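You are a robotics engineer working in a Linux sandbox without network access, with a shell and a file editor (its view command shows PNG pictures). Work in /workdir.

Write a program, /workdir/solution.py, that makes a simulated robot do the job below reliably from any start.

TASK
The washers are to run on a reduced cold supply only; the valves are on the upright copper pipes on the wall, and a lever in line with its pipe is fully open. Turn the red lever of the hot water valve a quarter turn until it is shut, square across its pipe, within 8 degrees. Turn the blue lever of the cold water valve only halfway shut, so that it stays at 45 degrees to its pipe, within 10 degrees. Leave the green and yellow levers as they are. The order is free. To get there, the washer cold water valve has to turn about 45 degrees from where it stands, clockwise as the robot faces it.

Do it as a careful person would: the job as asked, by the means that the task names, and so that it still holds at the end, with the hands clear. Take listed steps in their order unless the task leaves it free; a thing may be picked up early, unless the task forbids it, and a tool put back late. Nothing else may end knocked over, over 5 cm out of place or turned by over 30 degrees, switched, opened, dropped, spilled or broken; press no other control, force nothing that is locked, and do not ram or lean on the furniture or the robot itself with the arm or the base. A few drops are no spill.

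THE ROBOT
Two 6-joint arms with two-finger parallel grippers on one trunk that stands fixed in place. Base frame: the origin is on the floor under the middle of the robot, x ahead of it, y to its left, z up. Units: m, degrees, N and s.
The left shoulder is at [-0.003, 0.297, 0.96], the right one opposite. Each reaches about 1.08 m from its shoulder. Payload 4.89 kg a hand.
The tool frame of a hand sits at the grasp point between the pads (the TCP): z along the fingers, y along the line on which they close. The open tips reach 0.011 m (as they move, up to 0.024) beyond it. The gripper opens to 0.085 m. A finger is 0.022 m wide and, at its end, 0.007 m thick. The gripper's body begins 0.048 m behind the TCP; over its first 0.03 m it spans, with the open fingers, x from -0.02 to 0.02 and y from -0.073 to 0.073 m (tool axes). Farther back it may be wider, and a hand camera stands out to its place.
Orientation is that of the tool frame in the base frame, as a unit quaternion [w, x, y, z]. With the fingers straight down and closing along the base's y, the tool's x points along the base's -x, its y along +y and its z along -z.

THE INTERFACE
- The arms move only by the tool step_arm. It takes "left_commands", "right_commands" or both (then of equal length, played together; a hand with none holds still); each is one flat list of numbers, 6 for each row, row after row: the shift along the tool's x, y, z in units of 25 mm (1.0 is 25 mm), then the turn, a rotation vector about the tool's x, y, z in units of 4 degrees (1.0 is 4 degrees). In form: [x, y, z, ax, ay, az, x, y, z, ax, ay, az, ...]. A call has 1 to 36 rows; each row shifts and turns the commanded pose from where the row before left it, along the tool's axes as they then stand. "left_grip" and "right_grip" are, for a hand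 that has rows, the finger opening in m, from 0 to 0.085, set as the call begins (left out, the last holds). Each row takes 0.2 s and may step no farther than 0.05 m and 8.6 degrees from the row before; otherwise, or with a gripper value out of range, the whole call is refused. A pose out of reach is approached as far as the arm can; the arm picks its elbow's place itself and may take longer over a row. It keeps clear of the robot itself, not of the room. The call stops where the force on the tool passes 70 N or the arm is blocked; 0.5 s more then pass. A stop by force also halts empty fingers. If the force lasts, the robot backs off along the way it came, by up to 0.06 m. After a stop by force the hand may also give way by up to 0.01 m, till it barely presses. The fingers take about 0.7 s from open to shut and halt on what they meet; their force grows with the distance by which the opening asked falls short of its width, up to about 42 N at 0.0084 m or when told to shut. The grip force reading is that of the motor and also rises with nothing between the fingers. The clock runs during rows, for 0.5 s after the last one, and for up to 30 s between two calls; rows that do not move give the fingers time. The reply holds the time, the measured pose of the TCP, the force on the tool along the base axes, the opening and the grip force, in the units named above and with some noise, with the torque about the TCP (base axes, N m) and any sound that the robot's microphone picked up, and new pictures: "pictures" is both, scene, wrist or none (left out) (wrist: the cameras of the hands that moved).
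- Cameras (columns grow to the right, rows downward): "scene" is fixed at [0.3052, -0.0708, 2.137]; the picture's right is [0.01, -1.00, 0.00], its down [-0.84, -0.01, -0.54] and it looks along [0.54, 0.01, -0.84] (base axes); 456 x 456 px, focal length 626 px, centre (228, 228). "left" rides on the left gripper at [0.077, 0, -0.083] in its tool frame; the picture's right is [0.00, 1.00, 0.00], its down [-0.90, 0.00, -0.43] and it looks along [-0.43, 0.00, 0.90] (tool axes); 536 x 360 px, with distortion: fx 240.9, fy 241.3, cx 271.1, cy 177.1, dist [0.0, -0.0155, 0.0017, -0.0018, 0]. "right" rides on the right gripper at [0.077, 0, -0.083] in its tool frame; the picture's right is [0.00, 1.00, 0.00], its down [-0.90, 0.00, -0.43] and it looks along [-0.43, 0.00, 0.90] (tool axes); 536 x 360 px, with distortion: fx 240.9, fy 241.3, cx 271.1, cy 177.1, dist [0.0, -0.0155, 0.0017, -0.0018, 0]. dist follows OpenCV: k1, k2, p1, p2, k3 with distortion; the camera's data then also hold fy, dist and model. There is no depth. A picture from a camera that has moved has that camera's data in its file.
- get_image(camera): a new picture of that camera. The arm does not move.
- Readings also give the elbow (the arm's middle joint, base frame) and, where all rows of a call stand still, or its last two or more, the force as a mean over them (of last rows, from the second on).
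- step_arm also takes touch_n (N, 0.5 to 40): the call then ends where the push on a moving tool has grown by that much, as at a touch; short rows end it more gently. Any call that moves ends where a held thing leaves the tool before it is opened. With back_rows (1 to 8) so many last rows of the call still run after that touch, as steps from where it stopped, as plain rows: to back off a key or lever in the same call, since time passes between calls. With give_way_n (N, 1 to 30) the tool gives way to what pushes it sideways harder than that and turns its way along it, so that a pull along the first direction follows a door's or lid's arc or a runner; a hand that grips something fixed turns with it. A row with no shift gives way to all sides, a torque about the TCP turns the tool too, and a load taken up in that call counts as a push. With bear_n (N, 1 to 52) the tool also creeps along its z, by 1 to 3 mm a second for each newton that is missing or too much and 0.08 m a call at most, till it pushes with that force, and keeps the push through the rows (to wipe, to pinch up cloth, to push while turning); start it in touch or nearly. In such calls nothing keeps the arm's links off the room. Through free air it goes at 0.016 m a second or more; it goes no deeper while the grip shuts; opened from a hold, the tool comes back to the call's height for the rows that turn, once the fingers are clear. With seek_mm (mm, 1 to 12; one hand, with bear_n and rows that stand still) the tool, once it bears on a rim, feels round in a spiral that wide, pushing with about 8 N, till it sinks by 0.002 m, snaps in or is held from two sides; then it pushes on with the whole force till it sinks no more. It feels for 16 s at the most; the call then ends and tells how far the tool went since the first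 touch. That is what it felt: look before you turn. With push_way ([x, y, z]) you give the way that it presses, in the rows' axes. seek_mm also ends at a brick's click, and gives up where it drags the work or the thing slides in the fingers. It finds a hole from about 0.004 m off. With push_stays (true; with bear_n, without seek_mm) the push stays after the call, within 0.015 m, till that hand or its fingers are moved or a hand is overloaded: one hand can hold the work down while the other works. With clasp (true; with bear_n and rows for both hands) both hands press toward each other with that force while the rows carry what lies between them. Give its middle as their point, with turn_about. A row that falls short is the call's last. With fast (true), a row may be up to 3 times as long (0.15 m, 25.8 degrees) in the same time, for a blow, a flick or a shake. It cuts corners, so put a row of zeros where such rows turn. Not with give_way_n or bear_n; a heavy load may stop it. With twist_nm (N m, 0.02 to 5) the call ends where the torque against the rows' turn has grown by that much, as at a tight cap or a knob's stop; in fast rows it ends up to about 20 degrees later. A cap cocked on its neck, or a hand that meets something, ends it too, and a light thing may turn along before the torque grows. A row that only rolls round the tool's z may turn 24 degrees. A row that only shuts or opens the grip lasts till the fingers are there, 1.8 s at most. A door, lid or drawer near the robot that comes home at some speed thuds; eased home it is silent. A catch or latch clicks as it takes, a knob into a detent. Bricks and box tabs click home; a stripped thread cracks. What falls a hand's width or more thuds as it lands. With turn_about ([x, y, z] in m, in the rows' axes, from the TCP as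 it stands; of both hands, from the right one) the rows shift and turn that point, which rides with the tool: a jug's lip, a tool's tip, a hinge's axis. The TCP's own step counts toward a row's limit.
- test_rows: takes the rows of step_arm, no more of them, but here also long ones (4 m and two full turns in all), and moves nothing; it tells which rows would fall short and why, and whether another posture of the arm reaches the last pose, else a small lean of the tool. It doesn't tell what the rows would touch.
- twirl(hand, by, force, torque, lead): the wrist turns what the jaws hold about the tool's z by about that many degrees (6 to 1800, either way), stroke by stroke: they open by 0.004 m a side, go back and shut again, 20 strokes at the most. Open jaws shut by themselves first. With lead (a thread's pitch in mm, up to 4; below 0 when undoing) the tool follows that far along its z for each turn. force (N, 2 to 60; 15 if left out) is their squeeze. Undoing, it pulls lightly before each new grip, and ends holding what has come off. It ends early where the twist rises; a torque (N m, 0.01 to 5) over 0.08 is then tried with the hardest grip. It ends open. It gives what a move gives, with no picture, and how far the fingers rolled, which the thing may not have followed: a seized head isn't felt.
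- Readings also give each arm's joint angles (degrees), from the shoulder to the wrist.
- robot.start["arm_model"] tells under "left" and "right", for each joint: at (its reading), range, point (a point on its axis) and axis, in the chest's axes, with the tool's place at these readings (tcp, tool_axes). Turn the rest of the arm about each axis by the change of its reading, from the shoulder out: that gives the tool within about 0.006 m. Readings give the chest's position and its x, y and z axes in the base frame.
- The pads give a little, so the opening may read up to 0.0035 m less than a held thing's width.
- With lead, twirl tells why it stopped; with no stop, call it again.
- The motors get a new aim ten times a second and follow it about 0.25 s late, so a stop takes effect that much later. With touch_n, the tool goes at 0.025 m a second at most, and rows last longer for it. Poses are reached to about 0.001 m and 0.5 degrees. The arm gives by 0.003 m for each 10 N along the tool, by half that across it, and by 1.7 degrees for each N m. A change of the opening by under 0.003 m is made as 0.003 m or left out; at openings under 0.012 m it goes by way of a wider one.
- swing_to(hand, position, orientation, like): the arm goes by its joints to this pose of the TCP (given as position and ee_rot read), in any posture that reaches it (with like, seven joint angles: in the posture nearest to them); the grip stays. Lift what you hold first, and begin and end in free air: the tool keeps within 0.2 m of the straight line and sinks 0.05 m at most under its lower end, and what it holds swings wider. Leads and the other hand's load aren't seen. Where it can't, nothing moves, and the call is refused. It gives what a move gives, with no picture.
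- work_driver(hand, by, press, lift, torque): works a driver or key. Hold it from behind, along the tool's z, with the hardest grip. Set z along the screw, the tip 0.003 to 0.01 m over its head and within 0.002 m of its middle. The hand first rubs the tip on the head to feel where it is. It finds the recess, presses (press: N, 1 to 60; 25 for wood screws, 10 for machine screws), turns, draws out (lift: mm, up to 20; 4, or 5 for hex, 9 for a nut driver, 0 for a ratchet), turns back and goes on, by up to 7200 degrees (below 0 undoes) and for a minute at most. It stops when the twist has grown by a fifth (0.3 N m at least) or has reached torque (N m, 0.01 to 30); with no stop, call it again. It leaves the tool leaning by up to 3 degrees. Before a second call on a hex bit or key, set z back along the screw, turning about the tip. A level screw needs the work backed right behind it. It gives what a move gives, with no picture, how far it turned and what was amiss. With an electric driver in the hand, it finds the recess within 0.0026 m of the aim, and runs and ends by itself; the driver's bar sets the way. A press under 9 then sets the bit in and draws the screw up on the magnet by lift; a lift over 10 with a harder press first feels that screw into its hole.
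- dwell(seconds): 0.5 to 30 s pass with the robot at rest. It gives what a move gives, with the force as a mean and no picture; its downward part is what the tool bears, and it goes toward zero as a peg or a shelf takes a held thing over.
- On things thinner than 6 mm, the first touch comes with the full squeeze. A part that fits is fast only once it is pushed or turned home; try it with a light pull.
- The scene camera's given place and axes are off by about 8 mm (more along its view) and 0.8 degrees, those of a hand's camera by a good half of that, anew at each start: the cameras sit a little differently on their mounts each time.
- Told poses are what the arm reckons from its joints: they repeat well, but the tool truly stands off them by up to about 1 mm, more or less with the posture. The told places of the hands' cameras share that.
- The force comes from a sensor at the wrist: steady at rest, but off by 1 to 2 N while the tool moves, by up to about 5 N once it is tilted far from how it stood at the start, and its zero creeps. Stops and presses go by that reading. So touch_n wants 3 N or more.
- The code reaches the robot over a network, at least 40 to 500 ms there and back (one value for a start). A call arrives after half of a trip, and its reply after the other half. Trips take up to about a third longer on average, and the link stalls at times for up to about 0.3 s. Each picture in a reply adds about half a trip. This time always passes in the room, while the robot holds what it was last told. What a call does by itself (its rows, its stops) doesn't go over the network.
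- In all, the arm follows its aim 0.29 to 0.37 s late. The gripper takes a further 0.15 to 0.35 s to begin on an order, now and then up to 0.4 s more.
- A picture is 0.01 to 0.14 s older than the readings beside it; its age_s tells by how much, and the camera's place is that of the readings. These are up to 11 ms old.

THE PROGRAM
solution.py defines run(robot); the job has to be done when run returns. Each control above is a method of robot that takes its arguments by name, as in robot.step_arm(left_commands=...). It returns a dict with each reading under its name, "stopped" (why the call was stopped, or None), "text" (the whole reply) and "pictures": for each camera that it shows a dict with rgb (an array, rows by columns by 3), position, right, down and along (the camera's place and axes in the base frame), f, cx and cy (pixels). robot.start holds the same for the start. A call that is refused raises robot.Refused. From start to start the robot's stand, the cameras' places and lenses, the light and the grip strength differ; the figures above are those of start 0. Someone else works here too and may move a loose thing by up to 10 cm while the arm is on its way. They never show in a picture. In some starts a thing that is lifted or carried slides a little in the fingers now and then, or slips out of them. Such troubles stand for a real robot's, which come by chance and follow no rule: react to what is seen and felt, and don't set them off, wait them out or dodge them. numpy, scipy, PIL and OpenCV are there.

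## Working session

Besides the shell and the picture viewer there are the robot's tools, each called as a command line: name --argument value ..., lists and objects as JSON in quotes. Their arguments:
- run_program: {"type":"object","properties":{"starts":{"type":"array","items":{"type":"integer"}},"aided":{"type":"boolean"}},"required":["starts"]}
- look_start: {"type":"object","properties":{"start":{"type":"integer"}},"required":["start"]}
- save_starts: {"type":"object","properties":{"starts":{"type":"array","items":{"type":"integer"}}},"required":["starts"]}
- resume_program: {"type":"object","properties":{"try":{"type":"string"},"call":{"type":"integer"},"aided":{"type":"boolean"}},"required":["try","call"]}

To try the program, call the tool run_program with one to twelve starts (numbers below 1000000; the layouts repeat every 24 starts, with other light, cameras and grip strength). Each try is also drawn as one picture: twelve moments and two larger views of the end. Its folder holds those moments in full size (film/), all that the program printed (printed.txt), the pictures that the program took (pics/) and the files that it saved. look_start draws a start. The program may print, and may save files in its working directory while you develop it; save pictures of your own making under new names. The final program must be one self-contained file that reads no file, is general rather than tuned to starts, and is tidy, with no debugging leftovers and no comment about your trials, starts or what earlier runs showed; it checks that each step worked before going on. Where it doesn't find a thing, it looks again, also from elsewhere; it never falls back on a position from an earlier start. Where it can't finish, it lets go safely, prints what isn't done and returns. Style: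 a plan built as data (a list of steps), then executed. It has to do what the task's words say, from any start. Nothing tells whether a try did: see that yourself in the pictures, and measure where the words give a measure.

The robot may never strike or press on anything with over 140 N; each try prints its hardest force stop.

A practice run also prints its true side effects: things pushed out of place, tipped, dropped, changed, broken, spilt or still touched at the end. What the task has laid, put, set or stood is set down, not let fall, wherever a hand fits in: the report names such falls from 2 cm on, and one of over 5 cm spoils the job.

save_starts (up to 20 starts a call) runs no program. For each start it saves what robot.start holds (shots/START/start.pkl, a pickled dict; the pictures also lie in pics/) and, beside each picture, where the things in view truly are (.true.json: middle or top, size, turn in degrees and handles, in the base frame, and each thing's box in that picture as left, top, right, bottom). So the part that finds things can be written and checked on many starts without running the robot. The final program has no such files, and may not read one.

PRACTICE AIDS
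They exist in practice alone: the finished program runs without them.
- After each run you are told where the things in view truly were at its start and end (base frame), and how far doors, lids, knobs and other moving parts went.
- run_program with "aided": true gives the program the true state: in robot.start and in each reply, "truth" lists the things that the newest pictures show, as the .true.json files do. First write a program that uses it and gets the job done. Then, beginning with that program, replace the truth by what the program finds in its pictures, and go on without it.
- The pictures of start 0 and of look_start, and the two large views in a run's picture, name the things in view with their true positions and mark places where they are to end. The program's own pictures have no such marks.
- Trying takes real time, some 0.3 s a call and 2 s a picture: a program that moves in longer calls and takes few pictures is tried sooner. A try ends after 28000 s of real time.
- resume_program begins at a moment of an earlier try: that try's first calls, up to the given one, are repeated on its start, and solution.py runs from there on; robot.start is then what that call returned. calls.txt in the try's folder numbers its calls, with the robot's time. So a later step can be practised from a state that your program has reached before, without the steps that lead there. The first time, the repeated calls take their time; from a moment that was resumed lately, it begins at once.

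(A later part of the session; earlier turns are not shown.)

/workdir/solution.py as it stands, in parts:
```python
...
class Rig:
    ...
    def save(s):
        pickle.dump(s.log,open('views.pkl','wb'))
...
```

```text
back left t 74.5 [ 0.6034 -0.0748  1.3166] eul [48.5  0.   0.2] F [0.4, -0.6, -6.7] T [0.0, -1.11, 0.35] open 0.0852 0.1 J [45.3, 26.9, 0.0, 81.3, 198.3, 135.6, -48.5] stop None
 left t 77.2 [ 0.6031 -0.015   1.346 ] eul [  0.3  25.2 -24.9] F [-1.2, -0.5, -4.0] T [-0.2, -0.65, 0.26] open 0.0852 0.0 J [28.9, 4.5, 0.0, 89.2, 158.5, 93.6, 1.4] stop None
    err mm [-0.8 -0.3  0.7]
 left t 80.3 [0.4006 0.2201 1.3788] eul [  0.  25. -15.] F [-1.0, -0.4, -3.6] T [-0.12, -0.62, 0.28] open 0.0852 0.0 J [4.0, -41.3, 0.0, 114.8, 138.1, 80.1, -4.7] stop None
    err mm [ 0.6  0.1 -1.2]
 left t 81.7 [0.4004 0.2202 1.3798] eul [  0.1  25.  -14.8] F [-1.3, -0.8, -3.9] T [-0.1, -0.67, 0.3] open 0.0852 0.0 J [4.1, -41.2, 0.0, 114.6, 137.9, 80.2, -4.7] stop None
 right t 81.7 [ 0.3999 -0.2196  1.3801] eul [-0.1 25.  14.9] F [-2.3, -1.9, 0.1] T [0.04, -0.08, 0.11] open 0.0852 0.0 J [4.5, -41.2, 0.0, 114.6, 138.2, 80.6, -4.5] stop None
    err mm [ 0.4  0.2 -0.2]
    err mm [-0.1  0.4  0.1]
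.
.
.
.
.
.
.
.
.
.
.
.
.
.
.
.
.
.
.
.
.
.
.
.
.
.
.
.
.
.
.
.
.
.
.
.
.
.
.
.
.
.
.
.
.
.
.
.
.
.
.
.
.
.
.
.
.
.
.
.
.
.
.
.
.
.
.
.
.
.
.
.
.
.
.
.
.
.
.
.
.
.
.
.
.
.
.
.
.
.
.
.
.
.
.
.
.
.
.
.
.
.
.
.
.
.
.
.
.
.
.
.
.
.
.
.
.
.
.
.
.
.
.
.
.
.
.
.
.
.
.
.
.
.
.
.
.
.
.
.
.
.
.
.
.
.
.
.
.
.
.
.
.
.
.
.
.
.
.
.
.
.
.
.
.
.
.
.
.
.
.
.
.
.
.
.
.
.
.
.
.
.
.
.
.
.
.
.
.
.
.
.
.
.
.
.
.
.
.
.
.
.
.
.
.
.
.
.
.
.
.
.
.
.
.
.
.
.
.
.
.
.
.
.
.
.
.
.
.
.
.
.
.
.
.
.
.
.
.
.
.
.
.
.
.
.
.
.
.
.
.
.
.
.
.
.
.
.
.
.
.
.
.
.
.
.
.
.
.
.
.
.
.
.
.
.
.
.
.
.
.
.
.
.
.
.
.
.
.
.
.
.
.
.
.
.
.
.
.
.
.
.
.
.
.
.
.
.
.
.
.
.
.
.
.
.
.
.
.
.
.
.
.
.
.
.
.
.
.
.
.
.
.
.
.
.
.
.
.
.
.
.
.
.
.
.
.
.
.
.
.
.
.
.
.
.
.
.
.
.
.
.
.
.
.
.
.
.
.
.
.
.
.
.
.
.
.
.
.
.
.
.
.
.
.
.
.
.
.
.
.
.
.
.
.
.
.
.
.
.
.
.
.
.
.
.
.
.
.
.
.
.
.
.
.
.
.
.
.
.
.
.
.
.
.
.
.
.
.
.
.
.
.
.
.
.
.
.
.
.
.
.
.
.
.
.
.
.
.
.
.
.
.
.
.
.
.
.
.
.
.
.
.
.
.
.
.
.
.
.
.
.
.
.
.
.
.
.
.
.
.
.
.
.
.
.
.
.
.
.
.
.
.
.
.
.
.
.
.
.
.
.
.
.
.
.
.
.
.
.
.
.
.
.
.
.
.
.
.
.
.
.
.
.
.
.
.
.
.
.
.
.
.
.
.
.
.
.
.
.
.
.
.
.
.
.
.
.
.
.
.
.
.
.
.
.
.
.
.
.
.
.
.
.
.
.
.
.
.
.
.
.
.
.
.
.
.
.
.
.
.
.
.
.
.
.
.
.
.
.
.
.
.
.
.
.
.
.
.
.
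.
.
.
.
.
.
.
.
.
.
.
.
.
.
.
.
.
.
.
.
.
.
.
.
.
.
.
.
.
.
.
.
.
.
.
.
.
.
.
.
.
.
.
.
.
.
.
.
.
.
.
.
.
.
.
.
.
.
.
.
.
.
.
.
.
.
.
.
.
.
.
.
.
.
.
.
.
.
.
.
.
.
.
.
.
.
.
.
.
.
.
.
.
.
.
.
.
.
.
.

start 8: the program ran to its end; ended at 76 s after 26 calls; force stops 0; side effects: none; picture: runs/005_start8/film.png
truly, at the start (base frame, m): washer hot water valve middle [0.687, -0.12, 1.308], turned to 90.0 degrees (shut 0.0, open 90.0); washer cold water valve middle [0.687, 0.1, 1.308], turned to 90.0 degrees (shut 0.0, open 90.0); main water valve middle [0.687, 0.32, 1.308], turned to 90.0 degrees (shut 0.0, open 90.0)
truly, at the end (base frame, m): washer hot water valve middle [0.687, -0.178, 1.25], turned to -0.0 degrees (shut 0.0, open 90.0); washer cold water valve middle [0.687, 0.059, 1.291], turned to 45.2 degrees (shut 0.0, open 90.0); main water valve middle [0.687, 0.32, 1.308], turned to 90.0 degrees (shut 0.0, open 90.0); dryer gas valve middle [0.687, 0.54, 1.308], turned to 90.0 degrees (shut 0.0, open 90.0)
truly, parts that move: washer hot water valve turns from 0 (shut) to 90 (open) degrees: 90 at the start, -0 to 90 on the way, -0 at the end; washer cold water valve turns from 0 (shut) to 90 (open) degrees: 90 at the start, 45.2 to 90 on the way, 45.2 at the end; main water valve turns from 0 (shut) to 90 (open) degrees: 90 at the start, 90 to 90 on the way, 90 at the end; dryer gas valve turns from 0 (shut) to 90 (open) degrees: 90 at the start, 90 to 90 on the way, 90 at the end
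ul [47.5 -0.3  0.1] F [4.1, -1.6, 4.4] T [0.05, 0.75, 0.26] open 0.0853 0.0 J [31.8, 21.8, 0.0, 88.4, 200.5, 121.8, -47.6] stop None
back left t 69.2 [0.6027 0.0252 1.3171] eul [48.6 -0.1  0.1] F [4.9, -1.5, 3.9] T [0.06, 0.68, 0.2] open 0.0853 0.0 J [37.0, 16.0, 0.0, 96.9, 203.0, 127.0, -48.7] stop None
 left t 71.8 [0.6034 0.0853 1.3456] eul [ -0.3  25.1 -25.3] F [1.8, -2.5, 1.5] T [0.21, 0.39, 0.21] open 0.0853 0.1 J [16.4, -4.7, 0.0, 98.5, 158.5, 81.9, -3.5] stop None
    err mm [-0.5  0.   0.3]
 left t 74.4 [0.4005 0.2193 1.379 ] eul [  0.  25. -15.] F [2.3, -1.6, 2.1] T [0.18, 0.5, 0.15] open 0.0853 0.0 J [4.4, -41.2, 0.0, 114.9, 138.4, 80.5, -4.5] stop None
    err mm [ 0.5 -0.7 -1. ]
 left t 75.6 [0.3998 0.2205 1.3798] eul [  0.1  25.  -14.9] F [2.2, -1.7, 2.1] T [0.19, 0.48, 0.17] open 0.0853 0.0 J [3.9, -41.4, 0.0, 114.7, 138.0, 80.1, -4.7] stop None
 right t 75.6 [ 0.4006 -0.2195  1.3801] eul [-0.3 24.9 14.6] F [1.2, 0.7, 0.3] T [-0.1, 0.14, -0.05] open 0.0853 0.0 J [4.7, -41.1, 0.0, 114.6, 138.4, 81.0, -4.5] stop None
    err mm [-0.2  0.5 -0.2]
    err mm [0.6 0.5 0.1]
.
.
.
.
.
.
.
.
.
.
.
.
.
.
.
.
.
.
.
.
.
.
.
.
.
.
.
.
.
.
.
.
.
.
.
.
.
.
.
.
.
.
.
.
.
.
.
.
.
.
.
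.
.
.
.
.
.
.
.
.
.
.
.
.
.
.
.
.
.
.
.
.
.
.
.
.
.
.
.
.
.
.
.
.
.
.
.
.
.
.
.
.
.
.
.
.
.
.
.
.
.
.
.
.
.
.
.
.
.
.
.
.
.
.
.
.
.
.
.
.
.
.
.
.
.
.
.
.
.
.
.
.
.
.
.
.
.
.
.
.
.
.
.
.
.
.
.
.
.
.
.
.
.
.
.
.
.
.
.
.
.
.
.
.
.
.
.
.
.
.
.
.
.
.
.
.
.
.
.
.
.
.
.
.
.
.
.
.
.
.
.
.
.
.
.
.
.
.
.
.
.
.
.
.
.
.
.
.
.
.
.
.
.
.
.
.
.
.
.
.
.
.
.
.
.
.
.
.
.
.
.
.
.
.
.
.
.
.
.
.
.
.
.
.
.
.
.
.
.
.
.
.
.
.
.
.
.
.
.
.
.
.
.
.
.
.
.
.
.
.
.
.
.
.
.
.
.
.
.
.
.
.
.
.
.
.
.
.
.
.
.
.
.
.
.
.
.
.
.
.
.
.
.
.
.
.
.
.
.
.
.
.
.
.
.
.
.
.
.
.
.
.
.
.
.
.
.
.
.
.
.
.
.
.
.
.
.
.
.
.
.
.
.
.
.
.
.
.
.
.
.
.
.
.
.
.
.
.
.
.
.
.
.
.
.
.
.
.
.
.
.
.
.
.
.
.
.
.
.
.
.
.
.
.
.
.
.
.
.
.
.
.
.
.
.
.
.
.
.
.
.
.
.
.
.
.
.
.
.
.
.
.
.
.
.
.
.
.
.
.
.
.
.
.
.
.
.
.
.
.
.
.
.
.
.
.
.
.
.
.
.
.
.
.
.
.
.
.
.
.
.
.
.
.
.
.
.
.
.
.
.
.
.
.
.
.
.
.
.
.
.
.
.
.
.
.
.
.
.
.
.
.
.
.
.
.
.
.
.
.
.
.
.
.
.
.
.
.
.
.
.
.
.
.
.
.
.
.
.
.
.
.
.
.
.
.
.
.
.
.
.
.
.
.
.
.
.
.
.
.
.
.
.
.
.
.
.
.
.
.
.
.
.
.
.
.
.
.
.
.
.
.
.
.
.
.
.
.
.
.
.
.
.
.
.
.
.
.
.
.
.
.
.
.
.
.
.
.
.
.
.
.
.
.
.
.
.
.
.
.
.
.
.
.
.
.
.
.
.
.
.
.
.
.
.
.
.
.
.
.
.
.
.
.
.
.
.
.
.
.
.
.
.
.
.
.
.
.
.
.
.
.
.
.
.
.
.
.
.
.
.
.
.
.
.
.
.
.
.
.
.
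.
.
.
.
.
.
.
.
.
.
.
.
.
.
.
.
.
.
.
.
.
.
.
.
.
.
.
.
.
.
.
.
.
.
.
.
.
.
.
.
.
.
.
.
.
.
.
.
.

start 9: the program ran to its end; ended at 78 s after 26 calls; force stops 0; side effects: none; picture: runs/005_start9/film.png
truly, at the start (base frame, m): washer hot water valve middle [0.837, -0.17, 1.308], turned to 90.0 degrees (shut 0.0, open 90.0); washer cold water valve middle [0.837, 0.05, 1.308], turned to 90.0 degrees (shut 0.0, open 90.0)
truly, at the end (base frame, m): washer hot water valve middle [0.837, -0.228, 1.25], turned to 0.0 degrees (shut 0.0, open 90.0); washer cold water valve middle [0.837, 0.009, 1.291], turned to 44.7 degrees (shut 0.0, open 90.0); main water valve middle [0.837, 0.27, 1.308], turned to 90.0 degrees (shut 0.0, open 90.0)
truly, parts that move: washer hot water valve turns from 0 (shut) to 90 (open) degrees: 90 at the start, 0 to 90 on the way, 0 at the end; washer cold water valve turns from 0 (shut) to 90 (open) degrees: 90 at the start, 44.7 to 90 on the way, 44.7 at the end; main water valve turns from 0 (shut) to 90 (open) degrees: 90 at the start, 90 to 90 on the way, 90 at the end
 0.2  0.2] F [-0.4, 0.3, 1.3] T [0.09, 0.23, 0.0] open 0.0851 0.1 J [28.7, 42.0, 0.0, 56.0, 187.9, 118.9, -45.7] stop None
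back left t 70.5 [ 0.7528 -0.0226  1.3185] eul [46.6 -0.3  0.1] F [-0.2, -0.1, 1.1] T [0.09, 0.21, 0.04] open 0.0851 0.0 J [32.3, 34.1, 0.0, 69.9, 194.3, 122.5, -46.8] stop None
 left t 73.0 [0.7538 0.0354 1.3456] eul [ -0.2  25.5 -25.1] F [-0.3, 0.3, -0.1] T [0.04, 0.03, 0.03] open 0.0851 0.0 J [17.0, 17.0, 0.0, 74.0, 155.2, 82.8, -3.3] stop None
    err mm [-0.1  0.1  0.3]
 left t 76.4 [0.4002 0.2199 1.3783] eul [  0.3  24.8 -15. ] F [0.6, 0.3, 0.5] T [0.08, 0.16, -0.01] open 0.0851 0.0 J [4.0, -41.4, 0.0, 114.9, 138.2, 80.1, -5.0] stop None
    err mm [ 0.2 -0.1 -1.7]
 left t 77.6 [0.4    0.22   1.3803] eul [ -0.2  25.  -15.2] F [0.0, 0.8, 0.2] T [0.04, 0.08, -0.05] open 0.0851 0.0 J [3.7, -41.4, 0.0, 114.5, 137.7, 79.6, -4.7] stop None
 right t 77.6 [ 0.3997 -0.22    1.3801] eul [ 0.1 25.  14.9] F [4.1, 0.0, 1.4] T [-0.05, 0.34, 0.14] open 0.0847 0.1 J [4.1, -41.3, 0.0, 114.7, 138.0, 80.3, -4.5] stop None
    err mm [0.  0.  0.3]
    err mm [-0.3  0.   0.1]
.
.
.
.
.
.
.
.
.
.
.
.
.
.
.
.
.
.
.
.
.
.
.
.
.
.
.
.
.
.
.
.
.
.
.
.
.
.
.
.
.
.
.
.
.
.
.
.
.
.
.
.
.
.
.
.
.
.
.
.
.
.
.
.
.
.
.
.
.
.
.
.
.
.
.
.
.
.
.
.
.
.
.
.
.
.
.
.
.
.
.
.
.
.
.
.
.
.
.
.
.
.
.
.
.
.
.
.
.
.
.
.
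.
.
.
.
.
.
.
.
.
.
.
.
.
.
.
.
.
.
.
.
.
.
.
.
.
.
.
.
.
.
.
.
.
.
.
.
.
.
.
.
.
.
.
.
.
.
.
.
.
.
.
.
.
.
.
.
.
.
.
.
.
.
.
.
.
.
.
.
.
.
.
.
.
.
.
.
.
.
.
.
.
.
.
.
.
.
.
.
.
.
.
.
.
.
.
.
.
.
.
.
.
.
.
.
.
.
.
.
.
.
.
.
.
.
.
.
.
.
.
.
.
.
.
.
.
.
.
.
.
.
.
.
.
.
.
.
.
.
.
.
.
.
.
.
.
.
.
.
.
.
.
.
.
.
.
.
.
.
.
.
.
.
.
.
.
.
.
.
.
.
.
.
.
.
.
.
.
.
.
.
.
.
.
.
.
.
.
.
.
.
.
.
.
.
.
.
.
.
.
.
.
.
.
.
.
.
.
.
.
.
.
.
.
.
.
.
.
.
.
.
.
.
.
.
.
.
.
.
.
.
.
.
.
.
.
.
.
.
.
.
.
.
.
.
.
.
.
.
.
.
.
.
.
.
.
.
.
.
.
.
.
.
.
.
.
.
.
.
.
.
.
.
.
.
.
.
.
.
.
.
.
.
.
.
.
.
.
.
.
.
.
.
.
.
.
.
.
.
.
.
.
.
.
.
.
.
.
.
.
.
.
.
.
.
.
.
.
.
.
.
.
.
.
.
.
.
.
.
.
.
.
.
.
.
.
.
.
.
.
.
.
.
.
.
.
.
.
.
.
.
.
.
.
.
.
.
.
.
.
.
.
.
.
.
.
.
.
.
.
.
.
.
.
.
.
.
.
.
.
.
.
.
.
.
.
.
.
.
.
.
.
.
.
.
.
.
.
.
.
.
.
.
.
.
.
.
.
.
.
.
.
.
.
.
.
.
.
.
.
.
.
.
.
.
.
.
.
.
.
.
.
.
.
.
.
.
.
.
.
.
.
.
.
.
.
.
.
.
.
.
.
.
.
.
.
.
.
.
.
.
.
.
.
.
.
.
.
.
.
.
.
.
.
.
.
.
.
.
.
.
.
.
.
.
.
.
.
.
.
.
.
.
.
.
.
.
.
.
.
.
.
.
.
.
.
.
.
.
.
.
.
.
.
.
.
.
.
.
.
.
.
.
.
.
.
.
.
.
.
.
.
.
.
.
.
.
.
.
.
.
.
.
.
.
.
.
.
.
.
.
.
.
.
.
.
.
.
.
.
.
.
.
.
.
.
.
.
.
.
.
.
.
.
.
.
.
.
.
.
.
.
.
.
.
.
.
.
.

start 10: the program ran to its end; ended at 73 s after 26 calls; force stops 0; side effects: none; picture: runs/005_start10/film.png
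truly, at the start (base frame, m): washer hot water valve middle [0.687, -0.22, 1.308], turned to 90.0 degrees (shut 0.0, open 90.0); washer cold water valve middle [0.687, 0.0, 1.308], turned to 90.0 degrees (shut 0.0, open 90.0); main water valve middle [0.687, 0.22, 1.308], turned to 90.0 degrees (shut 0.0, open 90.0)
truly, at the end (base frame, m): washer hot water valve middle [0.687, -0.278, 1.25], turned to -0.0 degrees (shut 0.0, open 90.0); washer cold water valve middle [0.687, -0.041, 1.292], turned to 45.3 degrees (shut 0.0, open 90.0); main water valve middle [0.687, 0.22, 1.308], turned to 90.0 degrees (shut 0.0, open 90.0); dryer gas valve middle [0.687, 0.44, 1.308], turned to 90.0 degrees (shut 0.0, open 90.0)
truly, parts that move: washer hot water valve turns from 0 (shut) to 90 (open) degrees: 90 at the start, -0 to 90 on the way, -0 at the end; washer cold water valve turns from 0 (shut) to 90 (open) degrees: 90 at the start, 45.3 to 90 on the way, 45.3 at the end; main water valve turns from 0 (shut) to 90 (open) degrees: 90 at the start, 90 to 90 on the way, 90 at the end; dryer gas valve turns from 0 (shut) to 90 (open) degrees: 90 at the start, 90 to 90 on the way, 90 at the end
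1 -0.1] F [1.0, 1.0, 0.2] T [0.02, 0.01, -0.19] open 0.0847 0.0 J [40.0, 32.0, 0.0, 72.9, 195.0, 129.9, -47.5] stop None
back left t 67.1 [ 0.6035 -0.0753  1.3168] eul [48.9 -0.1 -0.1] F [1.8, 0.7, 0.5] T [0.02, 0.06, -0.15] open 0.0847 0.1 J [45.3, 26.8, 0.0, 81.5, 198.3, 135.1, -48.8] stop None
 left t 69.6 [ 0.6029 -0.0145  1.3457] eul [ -0.4  25.  -25.2] F [1.2, 0.4, 0.0] T [-0.02, 0.06, -0.13] open 0.0847 0.0 J [28.7, 4.4, 0.0, 89.5, 158.8, 93.2, 1.9] stop None
    err mm [-1.   0.2  0.4]
 left t 72.3 [0.3999 0.2191 1.3804] eul [  0.3  25.  -15. ] F [1.6, 0.7, -0.5] T [-0.06, 0.03, -0.17] open 0.0847 0.0 J [4.5, -41.1, 0.0, 114.5, 138.0, 80.6, -4.7] stop None
    err mm [-0.1 -0.9  0.4]
 left t 73.4 [0.4002 0.2206 1.3803] eul [  0.3  25.  -15. ] F [1.3, 0.1, 0.2] T [0.01, 0.1, -0.09] open 0.0847 0.0 J [3.9, -41.3, 0.0, 114.5, 137.8, 80.1, -5.0] stop None
 right t 73.4 [ 0.4001 -0.2198  1.3795] eul [ 0.2 24.9 15. ] F [0.8, 3.9, 2.6] T [-0.39, 0.38, -0.47] open 0.0847 0.1 J [3.9, -41.3, 0.0, 114.7, 138.0, 79.8, -4.6] stop None
    err mm [0.2 0.6 0.3]
    err mm [ 0.1  0.2 -0.5]
.
.
.
.
.
.
.
.
.
.
.
.
.
.
.
.
.
.
.
.
.
.
.
.
.
.
.
.
.
.
.
.
.
.
.
.
.
.
.
.
.
.
.
.
.
.
.
.
.
.
.
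.
.
.
.
.
.
.
.
.
.
.
.
.
.
.
.
.
.
.
.
.
.
.
.
.
.
.
.
.
.
.
.
.
.
.
.
.
.
.
.
.
.
.
.
.
.
.
.
.
.
.
.
.
.
.
.
.
.
.
.
.
.
.
.
.
.
.
.
.
.
.
.
.
.
.
.
.
.
.
.
.
.
.
.
.
.
.
.
.
.
.
.
.
.
.
.
.
.
.
.
.
.
.
.
.
.
.
.
.
.
.
.
.
.
.
.
.
.
.
.
.
.
.
.
.
.
.
.
.
.
.
.
.
.
.
.
.
.
.
.
.
.
.
.
.
.
.
.
.
.
.
.
.
.
.
.
.
.
.
.
.
.
.
.
.
.
.
.
.
.
.
.
.
.
.
.
.
.
.
.
.
.
.
.
.
.
.
.
.
.
.
.
.
.
.
.
.
.
.
.
.
.
.
.
.
.
.
.
.
.
.
.
.
.
.
.
.
.
.
.
.
.
.
.
.
.
.
.
.
.
.
.
.
.
.
.
.
.
.
.
.
.
.
.
.
.
.
.
.
.
.
.
.
.
.
.
.
.
.
.
.
.
.
.
.
.
.
.
.
.
.
.
.
.
.
.
.
.
.
.
.
.
.
.
.
.
.
.
.
.
.
.
.
.
.
.
.
.
.
.
.
.
.
.
.
.
.
.
.
.
.
.
.
.
.
.
.
.
.
.
.
.
.
.
.
.
.
.
.
.
.
.
.
.
.
.
.
.
.
.
.
.
.
.
.
.
.
.
.
.
.
.
.
.
.
.
.
.
.
.
.
.
.
.
.
.
.
.
.
.
.
.
.
.
.
.
.
.
.
.
.
.
.
.
.
.
.
.
.
.
.
.
.
.
.
.
.
.
.
.
.
.
.
.
.
.
.
.
.
.
.
.
.
.
.
.
.
.
.
.
.
.
.
.
.
.
.
.
.
.
.
.
.
.
.
.
.
.
.
.
.
.
.
.
.
.
.
.
.
.
.
.
.
.
.
.
.
.
.
.
.
.
.
.
.
.
.
.
.
.
.
.
.
.
.
.
.
.
.
.
.
.
.
.
.
.
.
.
.
.
.
.
.
.
.
.
.
.
.
.
.
.
.
.
.
.
.
.
.
.
.
.
.
.
.
.
.
.
.
.
.
.
.
.
.
.
.
.
.
.
.
.
.
.
.
.
.
.
.
.
.
.
.
.
.
.
.
.
.
.
.
.
.
.
.
.
.
.
.
.
.
.
.
.
.
.
.
.
.
.
.
.
.
.
.
.
.
.
.
.
.
.
.
.
.
.
.
.
.
.
.
.
.
.
.
.
.
.
.
.
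.
.
.
.
.
.
.
.
.
.
.
.
.
.
.
.
.
.
.
.
.
.
.
.
.
.
.
.
.
.
.
.
.
.
.
.
.
.
.
.
.
.
.
.
.
.
.
.
.

start 11: the program ran to its end; ended at 84 s after 26 calls; force stops 0; side effects: none; picture: runs/005_start11/film.png
truly, at the start (base frame, m): washer hot water valve middle [0.687, -0.12, 1.308], turned to 90.0 degrees (shut 0.0, open 90.0); washer cold water valve middle [0.687, 0.1, 1.308], turned to 90.0 degrees (shut 0.0, open 90.0); main water valve middle [0.687, 0.32, 1.308], turned to 90.0 degrees (shut 0.0, open 90.0)
truly, at the end (base frame, m): washer hot water valve middle [0.687, -0.178, 1.25], turned to 0.0 degrees (shut 0.0, open 90.0); washer cold water valve middle [0.687, 0.059, 1.291], turned to 44.7 degrees (shut 0.0, open 90.0); main water valve middle [0.687, 0.32, 1.308], turned to 90.0 degrees (shut 0.0, open 90.0); dryer gas valve middle [0.687, 0.54, 1.308], turned to 90.0 degrees (shut 0.0, open 90.0)
truly, parts that move: washer hot water valve turns from 0 (shut) to 90 (open) degrees: 90 at the start, 0 to 90 on the way, 0 at the end; washer cold water valve turns from 0 (shut) to 90 (open) degrees: 90 at the start, 44.7 to 90 on the way, 44.7 at the end; main water valve turns from 0 (shut) to 90 (open) degrees: 90 at the start, 90 to 90 on the way, 90 at the end; dryer gas valve turns from 0 (shut) to 90 (open) degrees: 90 at the start, 90 to 90 on the way, 90 at the end
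 0.4, -1.5] T [-0.04, -0.21, -0.08] open 0.0851 0.2 J [31.7, 21.8, 0.0, 88.5, 200.6, 121.6, -47.8] stop None
back left t 76.2 [0.6025 0.0247 1.3158] eul [49.3 -0.1 -0. ] F [-1.3, -0.2, -1.8] T [-0.05, -0.25, 0.02] open 0.0851 0.0 J [37.1, 16.0, 0.0, 97.0, 203.0, 127.0, -49.3] stop None
 left t 79.0 [0.6039 0.0852 1.3455] eul [  0.2  25.2 -25. ] F [-1.3, 0.1, -3.3] T [-0.21, -0.45, 0.03] open 0.0851 0.0 J [16.5, -4.6, 0.0, 98.3, 158.3, 82.3, -3.8] stop None
    err mm [ 0.  -0.1  0.2]
 left t 82.0 [0.401  0.2202 1.3793] eul [ -0.3  25.  -15.4] F [-0.5, 0.6, -2.9] T [-0.16, -0.38, -0.07] open 0.0851 0.0 J [3.4, -41.4, 0.0, 114.7, 137.9, 79.3, -4.9] stop None
    err mm [ 1.   0.2 -0.7]
 left t 83.4 [0.3991 0.2198 1.3805] eul [ -0.2  25.  -14.8] F [-1.1, 0.6, -3.1] T [-0.14, -0.43, -0.04] open 0.0851 0.0 J [4.3, -41.3, 0.0, 114.5, 137.9, 80.6, -4.3] stop None
 right t 83.4 [ 0.3995 -0.22    1.3798] eul [-0.2 25.  14.9] F [1.4, -0.9, -0.1] T [0.09, 0.05, 0.26] open 0.0851 0.1 J [3.9, -41.4, 0.0, 114.6, 137.8, 79.9, -4.9] stop None
    err mm [-0.9 -0.2  0.5]
    err mm [-0.5  0.  -0.2]
.
.
.
.
.
.
.
.
.
.
.
.
.
.
.
.
.
.
.
.
.
.
.
.
.
.
.
.
.
.
.
.
.
.
.
.
.
.
.
.
.
.
.
.
.
.
.
.
.
.
.
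.
.
.
.
.
.
.
.
.
.
.
.
.
.
.
.
.
.
.
.
.
.
.
.
.
.
.
.
.
.
.
.
.
.
.
.
.
.
.
.
.
.
.
.
.
.
.
.
.
.
.
.
.
.
.
.
.
.
.
.
.
.
.
.
.
.
.
.
.
.
.
.
.
.
.
.
.
.
.
.
.
.
.
.
.
.
.
.
.
.
.
.
.
.
.
.
.
.
.
.
.
.
.
.
.
.
.
.
.
.
.
.
.
.
.
.
.
.
.
.
.
.
.
.
.
.
.
.
.
.
.
.
.
.
.
.
.
.
.
.
.
.
.
.
.
.
.
.
.
.
.
.
.
.
.
.
.
.
.
.
.
.
.
.
.
.
.
.
.
.
.
.
.
.
.
.
.
.
.
.
.
.
.
.
.
.
.
.
.
.
.
.
.
.
.
.
.
.
.
.
.
.
.
.
.
.
.
.
.
.
.
.
.
.
.
.
.
.
.
.
.
.
.
.
.
.
.
.
.
.
.
.
.
.
.
.
.
.
.
.
.
.
.
.
.
.
.
.
.
.
.
.
.
.
.
.
.
.
.
.
.
.
.
.
.
.
.
.
.
.
.
.
.
.
.
.
.
.
.
.
.
.
.
.
.
.
.
.
.
.
.
.
.
.
.
.
.
.
.
.
.
.
.
.
.
.
.
.
.
.
.
.
.
.
.
.
.
.
.
.
.
.
.
.
.
.
.
.
.
.
.
.
.
.
.
.
.
.
.
.
.
.
.
.
.
.
.
.
.
.
.
.
.
.
.
.
.
.
.
.
.
.
.
.
.
.
.
.
.
.
.
.
.
.
.
.
.
.
.
.
.
.
.
.
.
.
.
.
.
.
.
.
.
.
.
.
.
.
.
.
.
.
.
.
.
.
.
.
.
.
.
.
.
.
.
.
.
.
.
.
.
.
.
.
.
.
.
.
.
.
.
.
.
.
.
.
.
.
.
.
.
.
.
.
.
.
.
.
.
.
.
.
.
.
.
.
.
.
.
.
.
.
.
.
.
.
.
.
.
.
.
.
.
.
.
.
.
.
.
.
.
.
.
.
.
.
.
.
.
.
.
.
.
.
.
.
.
.
.
.
.
.
.
.
.
.
.
.
.
.
.
.
.
.
.
.
.
.
.
.
.
.
.
.
.
.
.
.
.
.
.
.
.
.
.
.
.
.
.
.
.
.
.
.
.
.
.
.
.
.
.
.
.
.
.
.
.
.
.
.
.
.
.
.
.
.
.
.
.
.
.
.
.
.
.
.
.
.
.
.
.
.
.
.
.
.
.
.
.
.
.
.
.
.
.
.
.
.
.
.
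.
.
.
.
.
.
.
.
.
.
.
.
.
.
.
.
.
.
.
.
.
.
.
.
.
.
.
.
.
.
.
.
.
.
.
.
.
.
.
.
.
.
.
.
.
.
.
.
.

start 12: the program ran to its end; ended at 82 s after 26 calls; force stops 0; side effects: none; picture: runs/005_start12/film.png
truly, at the start (base frame, m): washer hot water valve middle [0.837, -0.17, 1.308], turned to 90.0 degrees (shut 0.0, open 90.0); washer cold water valve middle [0.837, 0.05, 1.308], turned to 90.0 degrees (shut 0.0, open 90.0)
truly, at the end (base frame, m): washer hot water valve middle [0.837, -0.228, 1.25], turned to 0.2 degrees (shut 0.0, open 90.0); washer cold water valve middle [0.837, 0.009, 1.291], turned to 45.1 degrees (shut 0.0, open 90.0); main water valve middle [0.837, 0.27, 1.308], turned to 90.0 degrees (shut 0.0, open 90.0)
truly, parts that move: washer hot water valve turns from 0 (shut) to 90 (open) degrees: 90 at the start, 0.2 to 90 on the way, 0.2 at the end; washer cold water valve turns from 0 (shut) to 90 (open) degrees: 90 at the start, 45.1 to 90 on the way, 45.1 at the end; main water valve turns from 0 (shut) to 90 (open) degrees: 90 at the start, 90 to 90 on the way, 90 at the end; dryer gas valve turns from 0 (shut) to 90 (open) degrees: 90 at the start, 90 to 90 on the way, 90 at the end
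  0. ] F [1.3, -0.1, 1.1] T [0.15, 0.18, 0.02] open 0.0848 0.2 J [28.8, 42.2, 0.0, 55.7, 188.2, 118.8, -46.0] stop None
back left t 73.9 [ 0.7533 -0.0234  1.3188] eul [47.  -0.1  0.3] F [0.9, 0.5, 1.7] T [0.16, 0.26, -0.08] open 0.0848 0.0 J [32.4, 34.1, 0.0, 69.6, 193.7, 122.7, -47.0] stop None
 left t 76.6 [0.7533 0.0354 1.3461] eul [ -0.1  24.9 -25.3] F [0.8, -0.6, 0.0] T [0.08, 0.04, -0.04] open 0.0848 0.0 J [17.0, 16.9, 0.0, 74.4, 156.2, 82.6, -3.4] stop None
    err mm [-0.6  0.1  0.8]
 left t 80.3 [0.3999 0.219  1.3798] eul [ -0.1  25.2 -14.8] F [0.7, -0.1, 0.5] T [0.1, 0.1, -0.07] open 0.0848 0.0 J [4.8, -41.0, 0.0, 114.5, 138.0, 81.1, -4.2] stop None
    err mm [-0.1 -1.  -0.2]
 left t 81.6 [0.4    0.2191 1.3799] eul [  0.   25.1 -14.8] F [0.8, 0.0, 0.5] T [0.09, 0.1, -0.08] open 0.0848 0.0 J [4.8, -41.1, 0.0, 114.5, 138.0, 80.9, -4.3] stop None
 right t 81.6 [ 0.3995 -0.2199  1.3797] eul [ 0.  25.1 15. ] F [-2.4, 0.4, -0.3] T [0.05, -0.29, -0.03] open 0.0848 0.1 J [4.0, -41.4, 0.0, 114.6, 137.7, 80.0, -4.7] stop None
    err mm [ 0.  -0.9 -0.1]
    err mm [-0.5  0.1 -0.3]
.
.
.
.
.
.
.
.
.
.
.
.
.
.
.
.
.
.
.
.
.
.
.
.
.
.
.
.
.
.
.
.
.
.
.
.
.
.
.
.
.
.
.
.
.
.
.
.
.
.
.
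.
.
.
.
.
.
.
.
.
.
.
.
.
.
.
.
.
.
.
.
.
.
.
.
.
.
.
.
.
.
.
.
.
.
.
.
.
.
.
.
.
.
.
.
.
.
.
.
.
.
.
.
.
.
.
.
.
.
.
.
.
.
.
.
.
.
.
.
.
.
.
.
.
.
.
.
.
.
.
.
.
.
.
.
.
.
.
.
.
.
.
.
.
.
.
.
.
.
.
.
.
.
.
.
.
.
.
.
.
.
.
.
.
.
.
.
.
.
.
.
.
.
.
.
.
.
.
.
.
.
.
.
.
.
.
.
.
.
.
.
.
.
.
.
.
.
.
.
.
.
.
.
.
.
.
.
.
.
.
.
.
.
.
.
.
.
.
.
.
.
.
.
.
.
.
.
.
.
.
.
.
.
.
.
.
.
.
.
.
.
.
.
.
.
.
.
.
.
.
.
.
.
.
.
.
.
.
.
.
.
.
.
.
.
.
.
.
.
.
.
.
.
.
.
.
.
.
.
.
.
.
.
.
.
.
.
.
.
.
.
.
.
.
.
.
.
.
.
.
.
.
.
.
.
.
.
.
.
.
.
.
.
.
.
.
.
.
.
.
.
.
.
.
.
.
.
.
.
.
.
.
.
.
.
.
.
.
.
.
.
.
.
.
.
.
.
.
.
.
.
.
.
.
.
.
.
.
.
.
.
.
.
.
.
.
.
.
.
.
.
.
.
.
.
.
.
.
.
.
.
.
.
.
.
.
.
.
.
.
.
.
.
.
.
.
.
.
.
.
.
.
.
.
.
.
.
.
.
.
.
.
.
.
.
.
.
.
.
.
.
.
.
.
.
.
.
.
.
.
.
.
.
.
.
.
.
.
.
.
.
.
.
.
.
.
.
.
.
.
.
.
.
.
.
.
.
.
.
.
.
.
.
.
.
.
.
.
.
.
.
.
.
.
.
.
.
.
.
.
.
.
.
.
.
.
.
.
.
.
.
.
.
.
.
.
.
.
.
.
.
.
.
.
.
.
.
.
.
.
.
.
.
.
.
.
.
.
.
.
.
.
.
.
.
.
.
.
.
.
.
.
.
.
.
.
.
.
.
.
.
.
.
.
.
.
.
.
.
.
.
.
.
.
.
.
.
.
.
.
.
.
.
.
.
.
.
.
.
.
.
.
.
.
.
.
.
.
.
.
.
.
.
.
.
.
.
.
.
.
.
.
.
.
.
.
.
.
.
.
.
.
.
.
.
.
.
.
.
.
.
.
.
.
.
.
.
.
.
.
.
.
.
.
.
.
.
.
.
.
.
.
.
.
.
.
.
.
.
.
.
.
.
.
.
.
.
.
.
.
.
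.
.
.
.
.
.
.
.
.
.
.
.
.
.
.
.
.
.
.
.
.
.
.
.
.
.
.
.
.
.
.
.
.
.
.
.
.
.
.
.
.
.
.
.
.
.
.
.
.
```

```bash
cd /workdir; sed -i "/print('.\\\\n'\*700)/d" solution.py; cp solution.py dev/aided.py
for s in 3 4 11; do grep -h "^turn\|^grip\|^open" runs/005_start$s/printed.txt | grep right | sed 's/ J \[.*\] stop/ stop/; s/ t [0-9.]* / /' ; done | cut -c1-170
cat > dev/crops.py <<'EOF'
import pickle,numpy as np,cv2,glob
from PIL import Image
def proj(p,X):
    R=np.array([p['right'],p['down'],p['along']]); c=(np.atleast_2d(X)-p['position'])@R.T
    K=np.array([[p['f'],0,p['cx']],[0,p.get('fy',p['f']),p['cy']],[0,0,1]])
    return cv2.projectPoints(c,np.zeros(3),np.zeros(3),K,np.array(p.get('dist',np.zeros(5))))[0][:,0]
def load():
    for s in [0]+list(range(2,13)):
        V=pickle.load(open(f'runs/005_start{s}/views.pkl','rb'))
        T={t['name']:t for t in V[0]['truth']}
        yield s,V,{'red':np.array(T['washer hot water valve']['pivot'])-[.012,0,0],'blue':np.array(T['washer cold water valve']['pivot'])-[.012,0,0]}
def crop(img,c,rot):
    c=c.astype(int)
    return np.rot90(img[c[1]-30:c[1]+30,c[0]-65:c[0]+65]) if rot else img[c[1]-65:c[1]+65,c[0]-30:c[0]+30]
if __name__=='__main__':
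    cols=[]
    for s,V,P in load():
        col=[]
        for i,h,rot in((0,'left',0),(0,'right',0),(1,'right',1),(2,'right',0),(3,'right',1)):
            p=V[i]['pictures'][h]
            im=crop(p['rgb'],proj(p,P['red']+[0,0,.075])[0],rot)
            col.append(im[25:-25] if i==0 else im)
        cols.append(np.vstack(col))
    Image.fromarray(cv2.resize(np.hstack(cols),None,fx=2,fy=2,interpolation=cv2.INTER_NEAREST)).save('dev/z.png')
EOF
python3 dev/crops.py
```

```text
grip right [ 0.8278 -0.1697  1.3498] eul [0. 0. 0.] F [1.4, -0.2, 2.2] T [0.02, 0.41, -0.23] open 0.0175 36.4 stop None
turn 90.2 right [ 0.8275 -0.2693  1.253 ] eul [89.1  0.   0. ] F [6.8, 3.1, 10.4] T [-0.37, 0.76, 0.28] open 0.0179 35.7 stop None
turn 91.9 right [ 0.8278 -0.2695  1.25  ] eul [90.9 -0.1  0.1] F [5.7, 4.1, 9.8] T [-0.44, 0.75, 0.28] open 0.0179 36.0 stop None
open right [ 0.8278 -0.2695  1.2499] eul [90.9  0.1  0.2] F [1.5, -0.6, 2.4] T [-0.03, 0.44, -0.04] open 0.085 0.1 stop None
grip right [ 0.6778 -0.2198  1.3498] eul [-0.1  0.1  0.1] F [3.7, -2.3, -0.6] T [-0.03, -0.02, -0.08] open 0.0176 38.3 stop None
turn 90.1 right [ 0.6778 -0.3194  1.2565] eul [88.9 -0.6  0.3] F [9.4, 1.5, 16.3] T [-0.55, 0.13, 0.08] open 0.0183 38.0 stop None
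turn 93.9 right [ 0.6778 -0.3196  1.2495] eul [92.8 -0.4  0. ] F [8.7, 0.7, 16.7] T [-0.5, -0.09, -0.18] open 0.0183 38.3 stop None
open right [ 0.6777 -0.3197  1.2495] eul [92.1 -0.1  0.2] F [4.3, 0.5, -0.9] T [-0.04, -0.14, -0.12] open 0.0853 0.0 stop None
grip right [ 0.6785 -0.1194  1.3501] eul [0.  0.  0.2] F [2.0, 0.8, 0.5] T [0.09, -0.1, -0.1] open 0.0176 30.7 stop None
turn 90.3 right [ 0.6786 -0.219   1.2562] eul [89.3 -0.2  0.2] F [6.1, 4.1, 13.9] T [-0.46, -0.15, 0.11] open 0.0185 30.5 stop None
turn 93.9 right [ 0.6786 -0.2193  1.2504] eul [92.8 -0.2  0.3] F [7.0, 4.0, 13.7] T [-0.44, 0.09, 0.28] open 0.0185 30.2 stop None
open right [ 0.6787 -0.2193  1.25  ] eul [92.7 -0.2  0.4] F [2.2, 0.1, 1.0] T [0.04, 0.08, 0.12] open 0.0851 0.1 stop None
```

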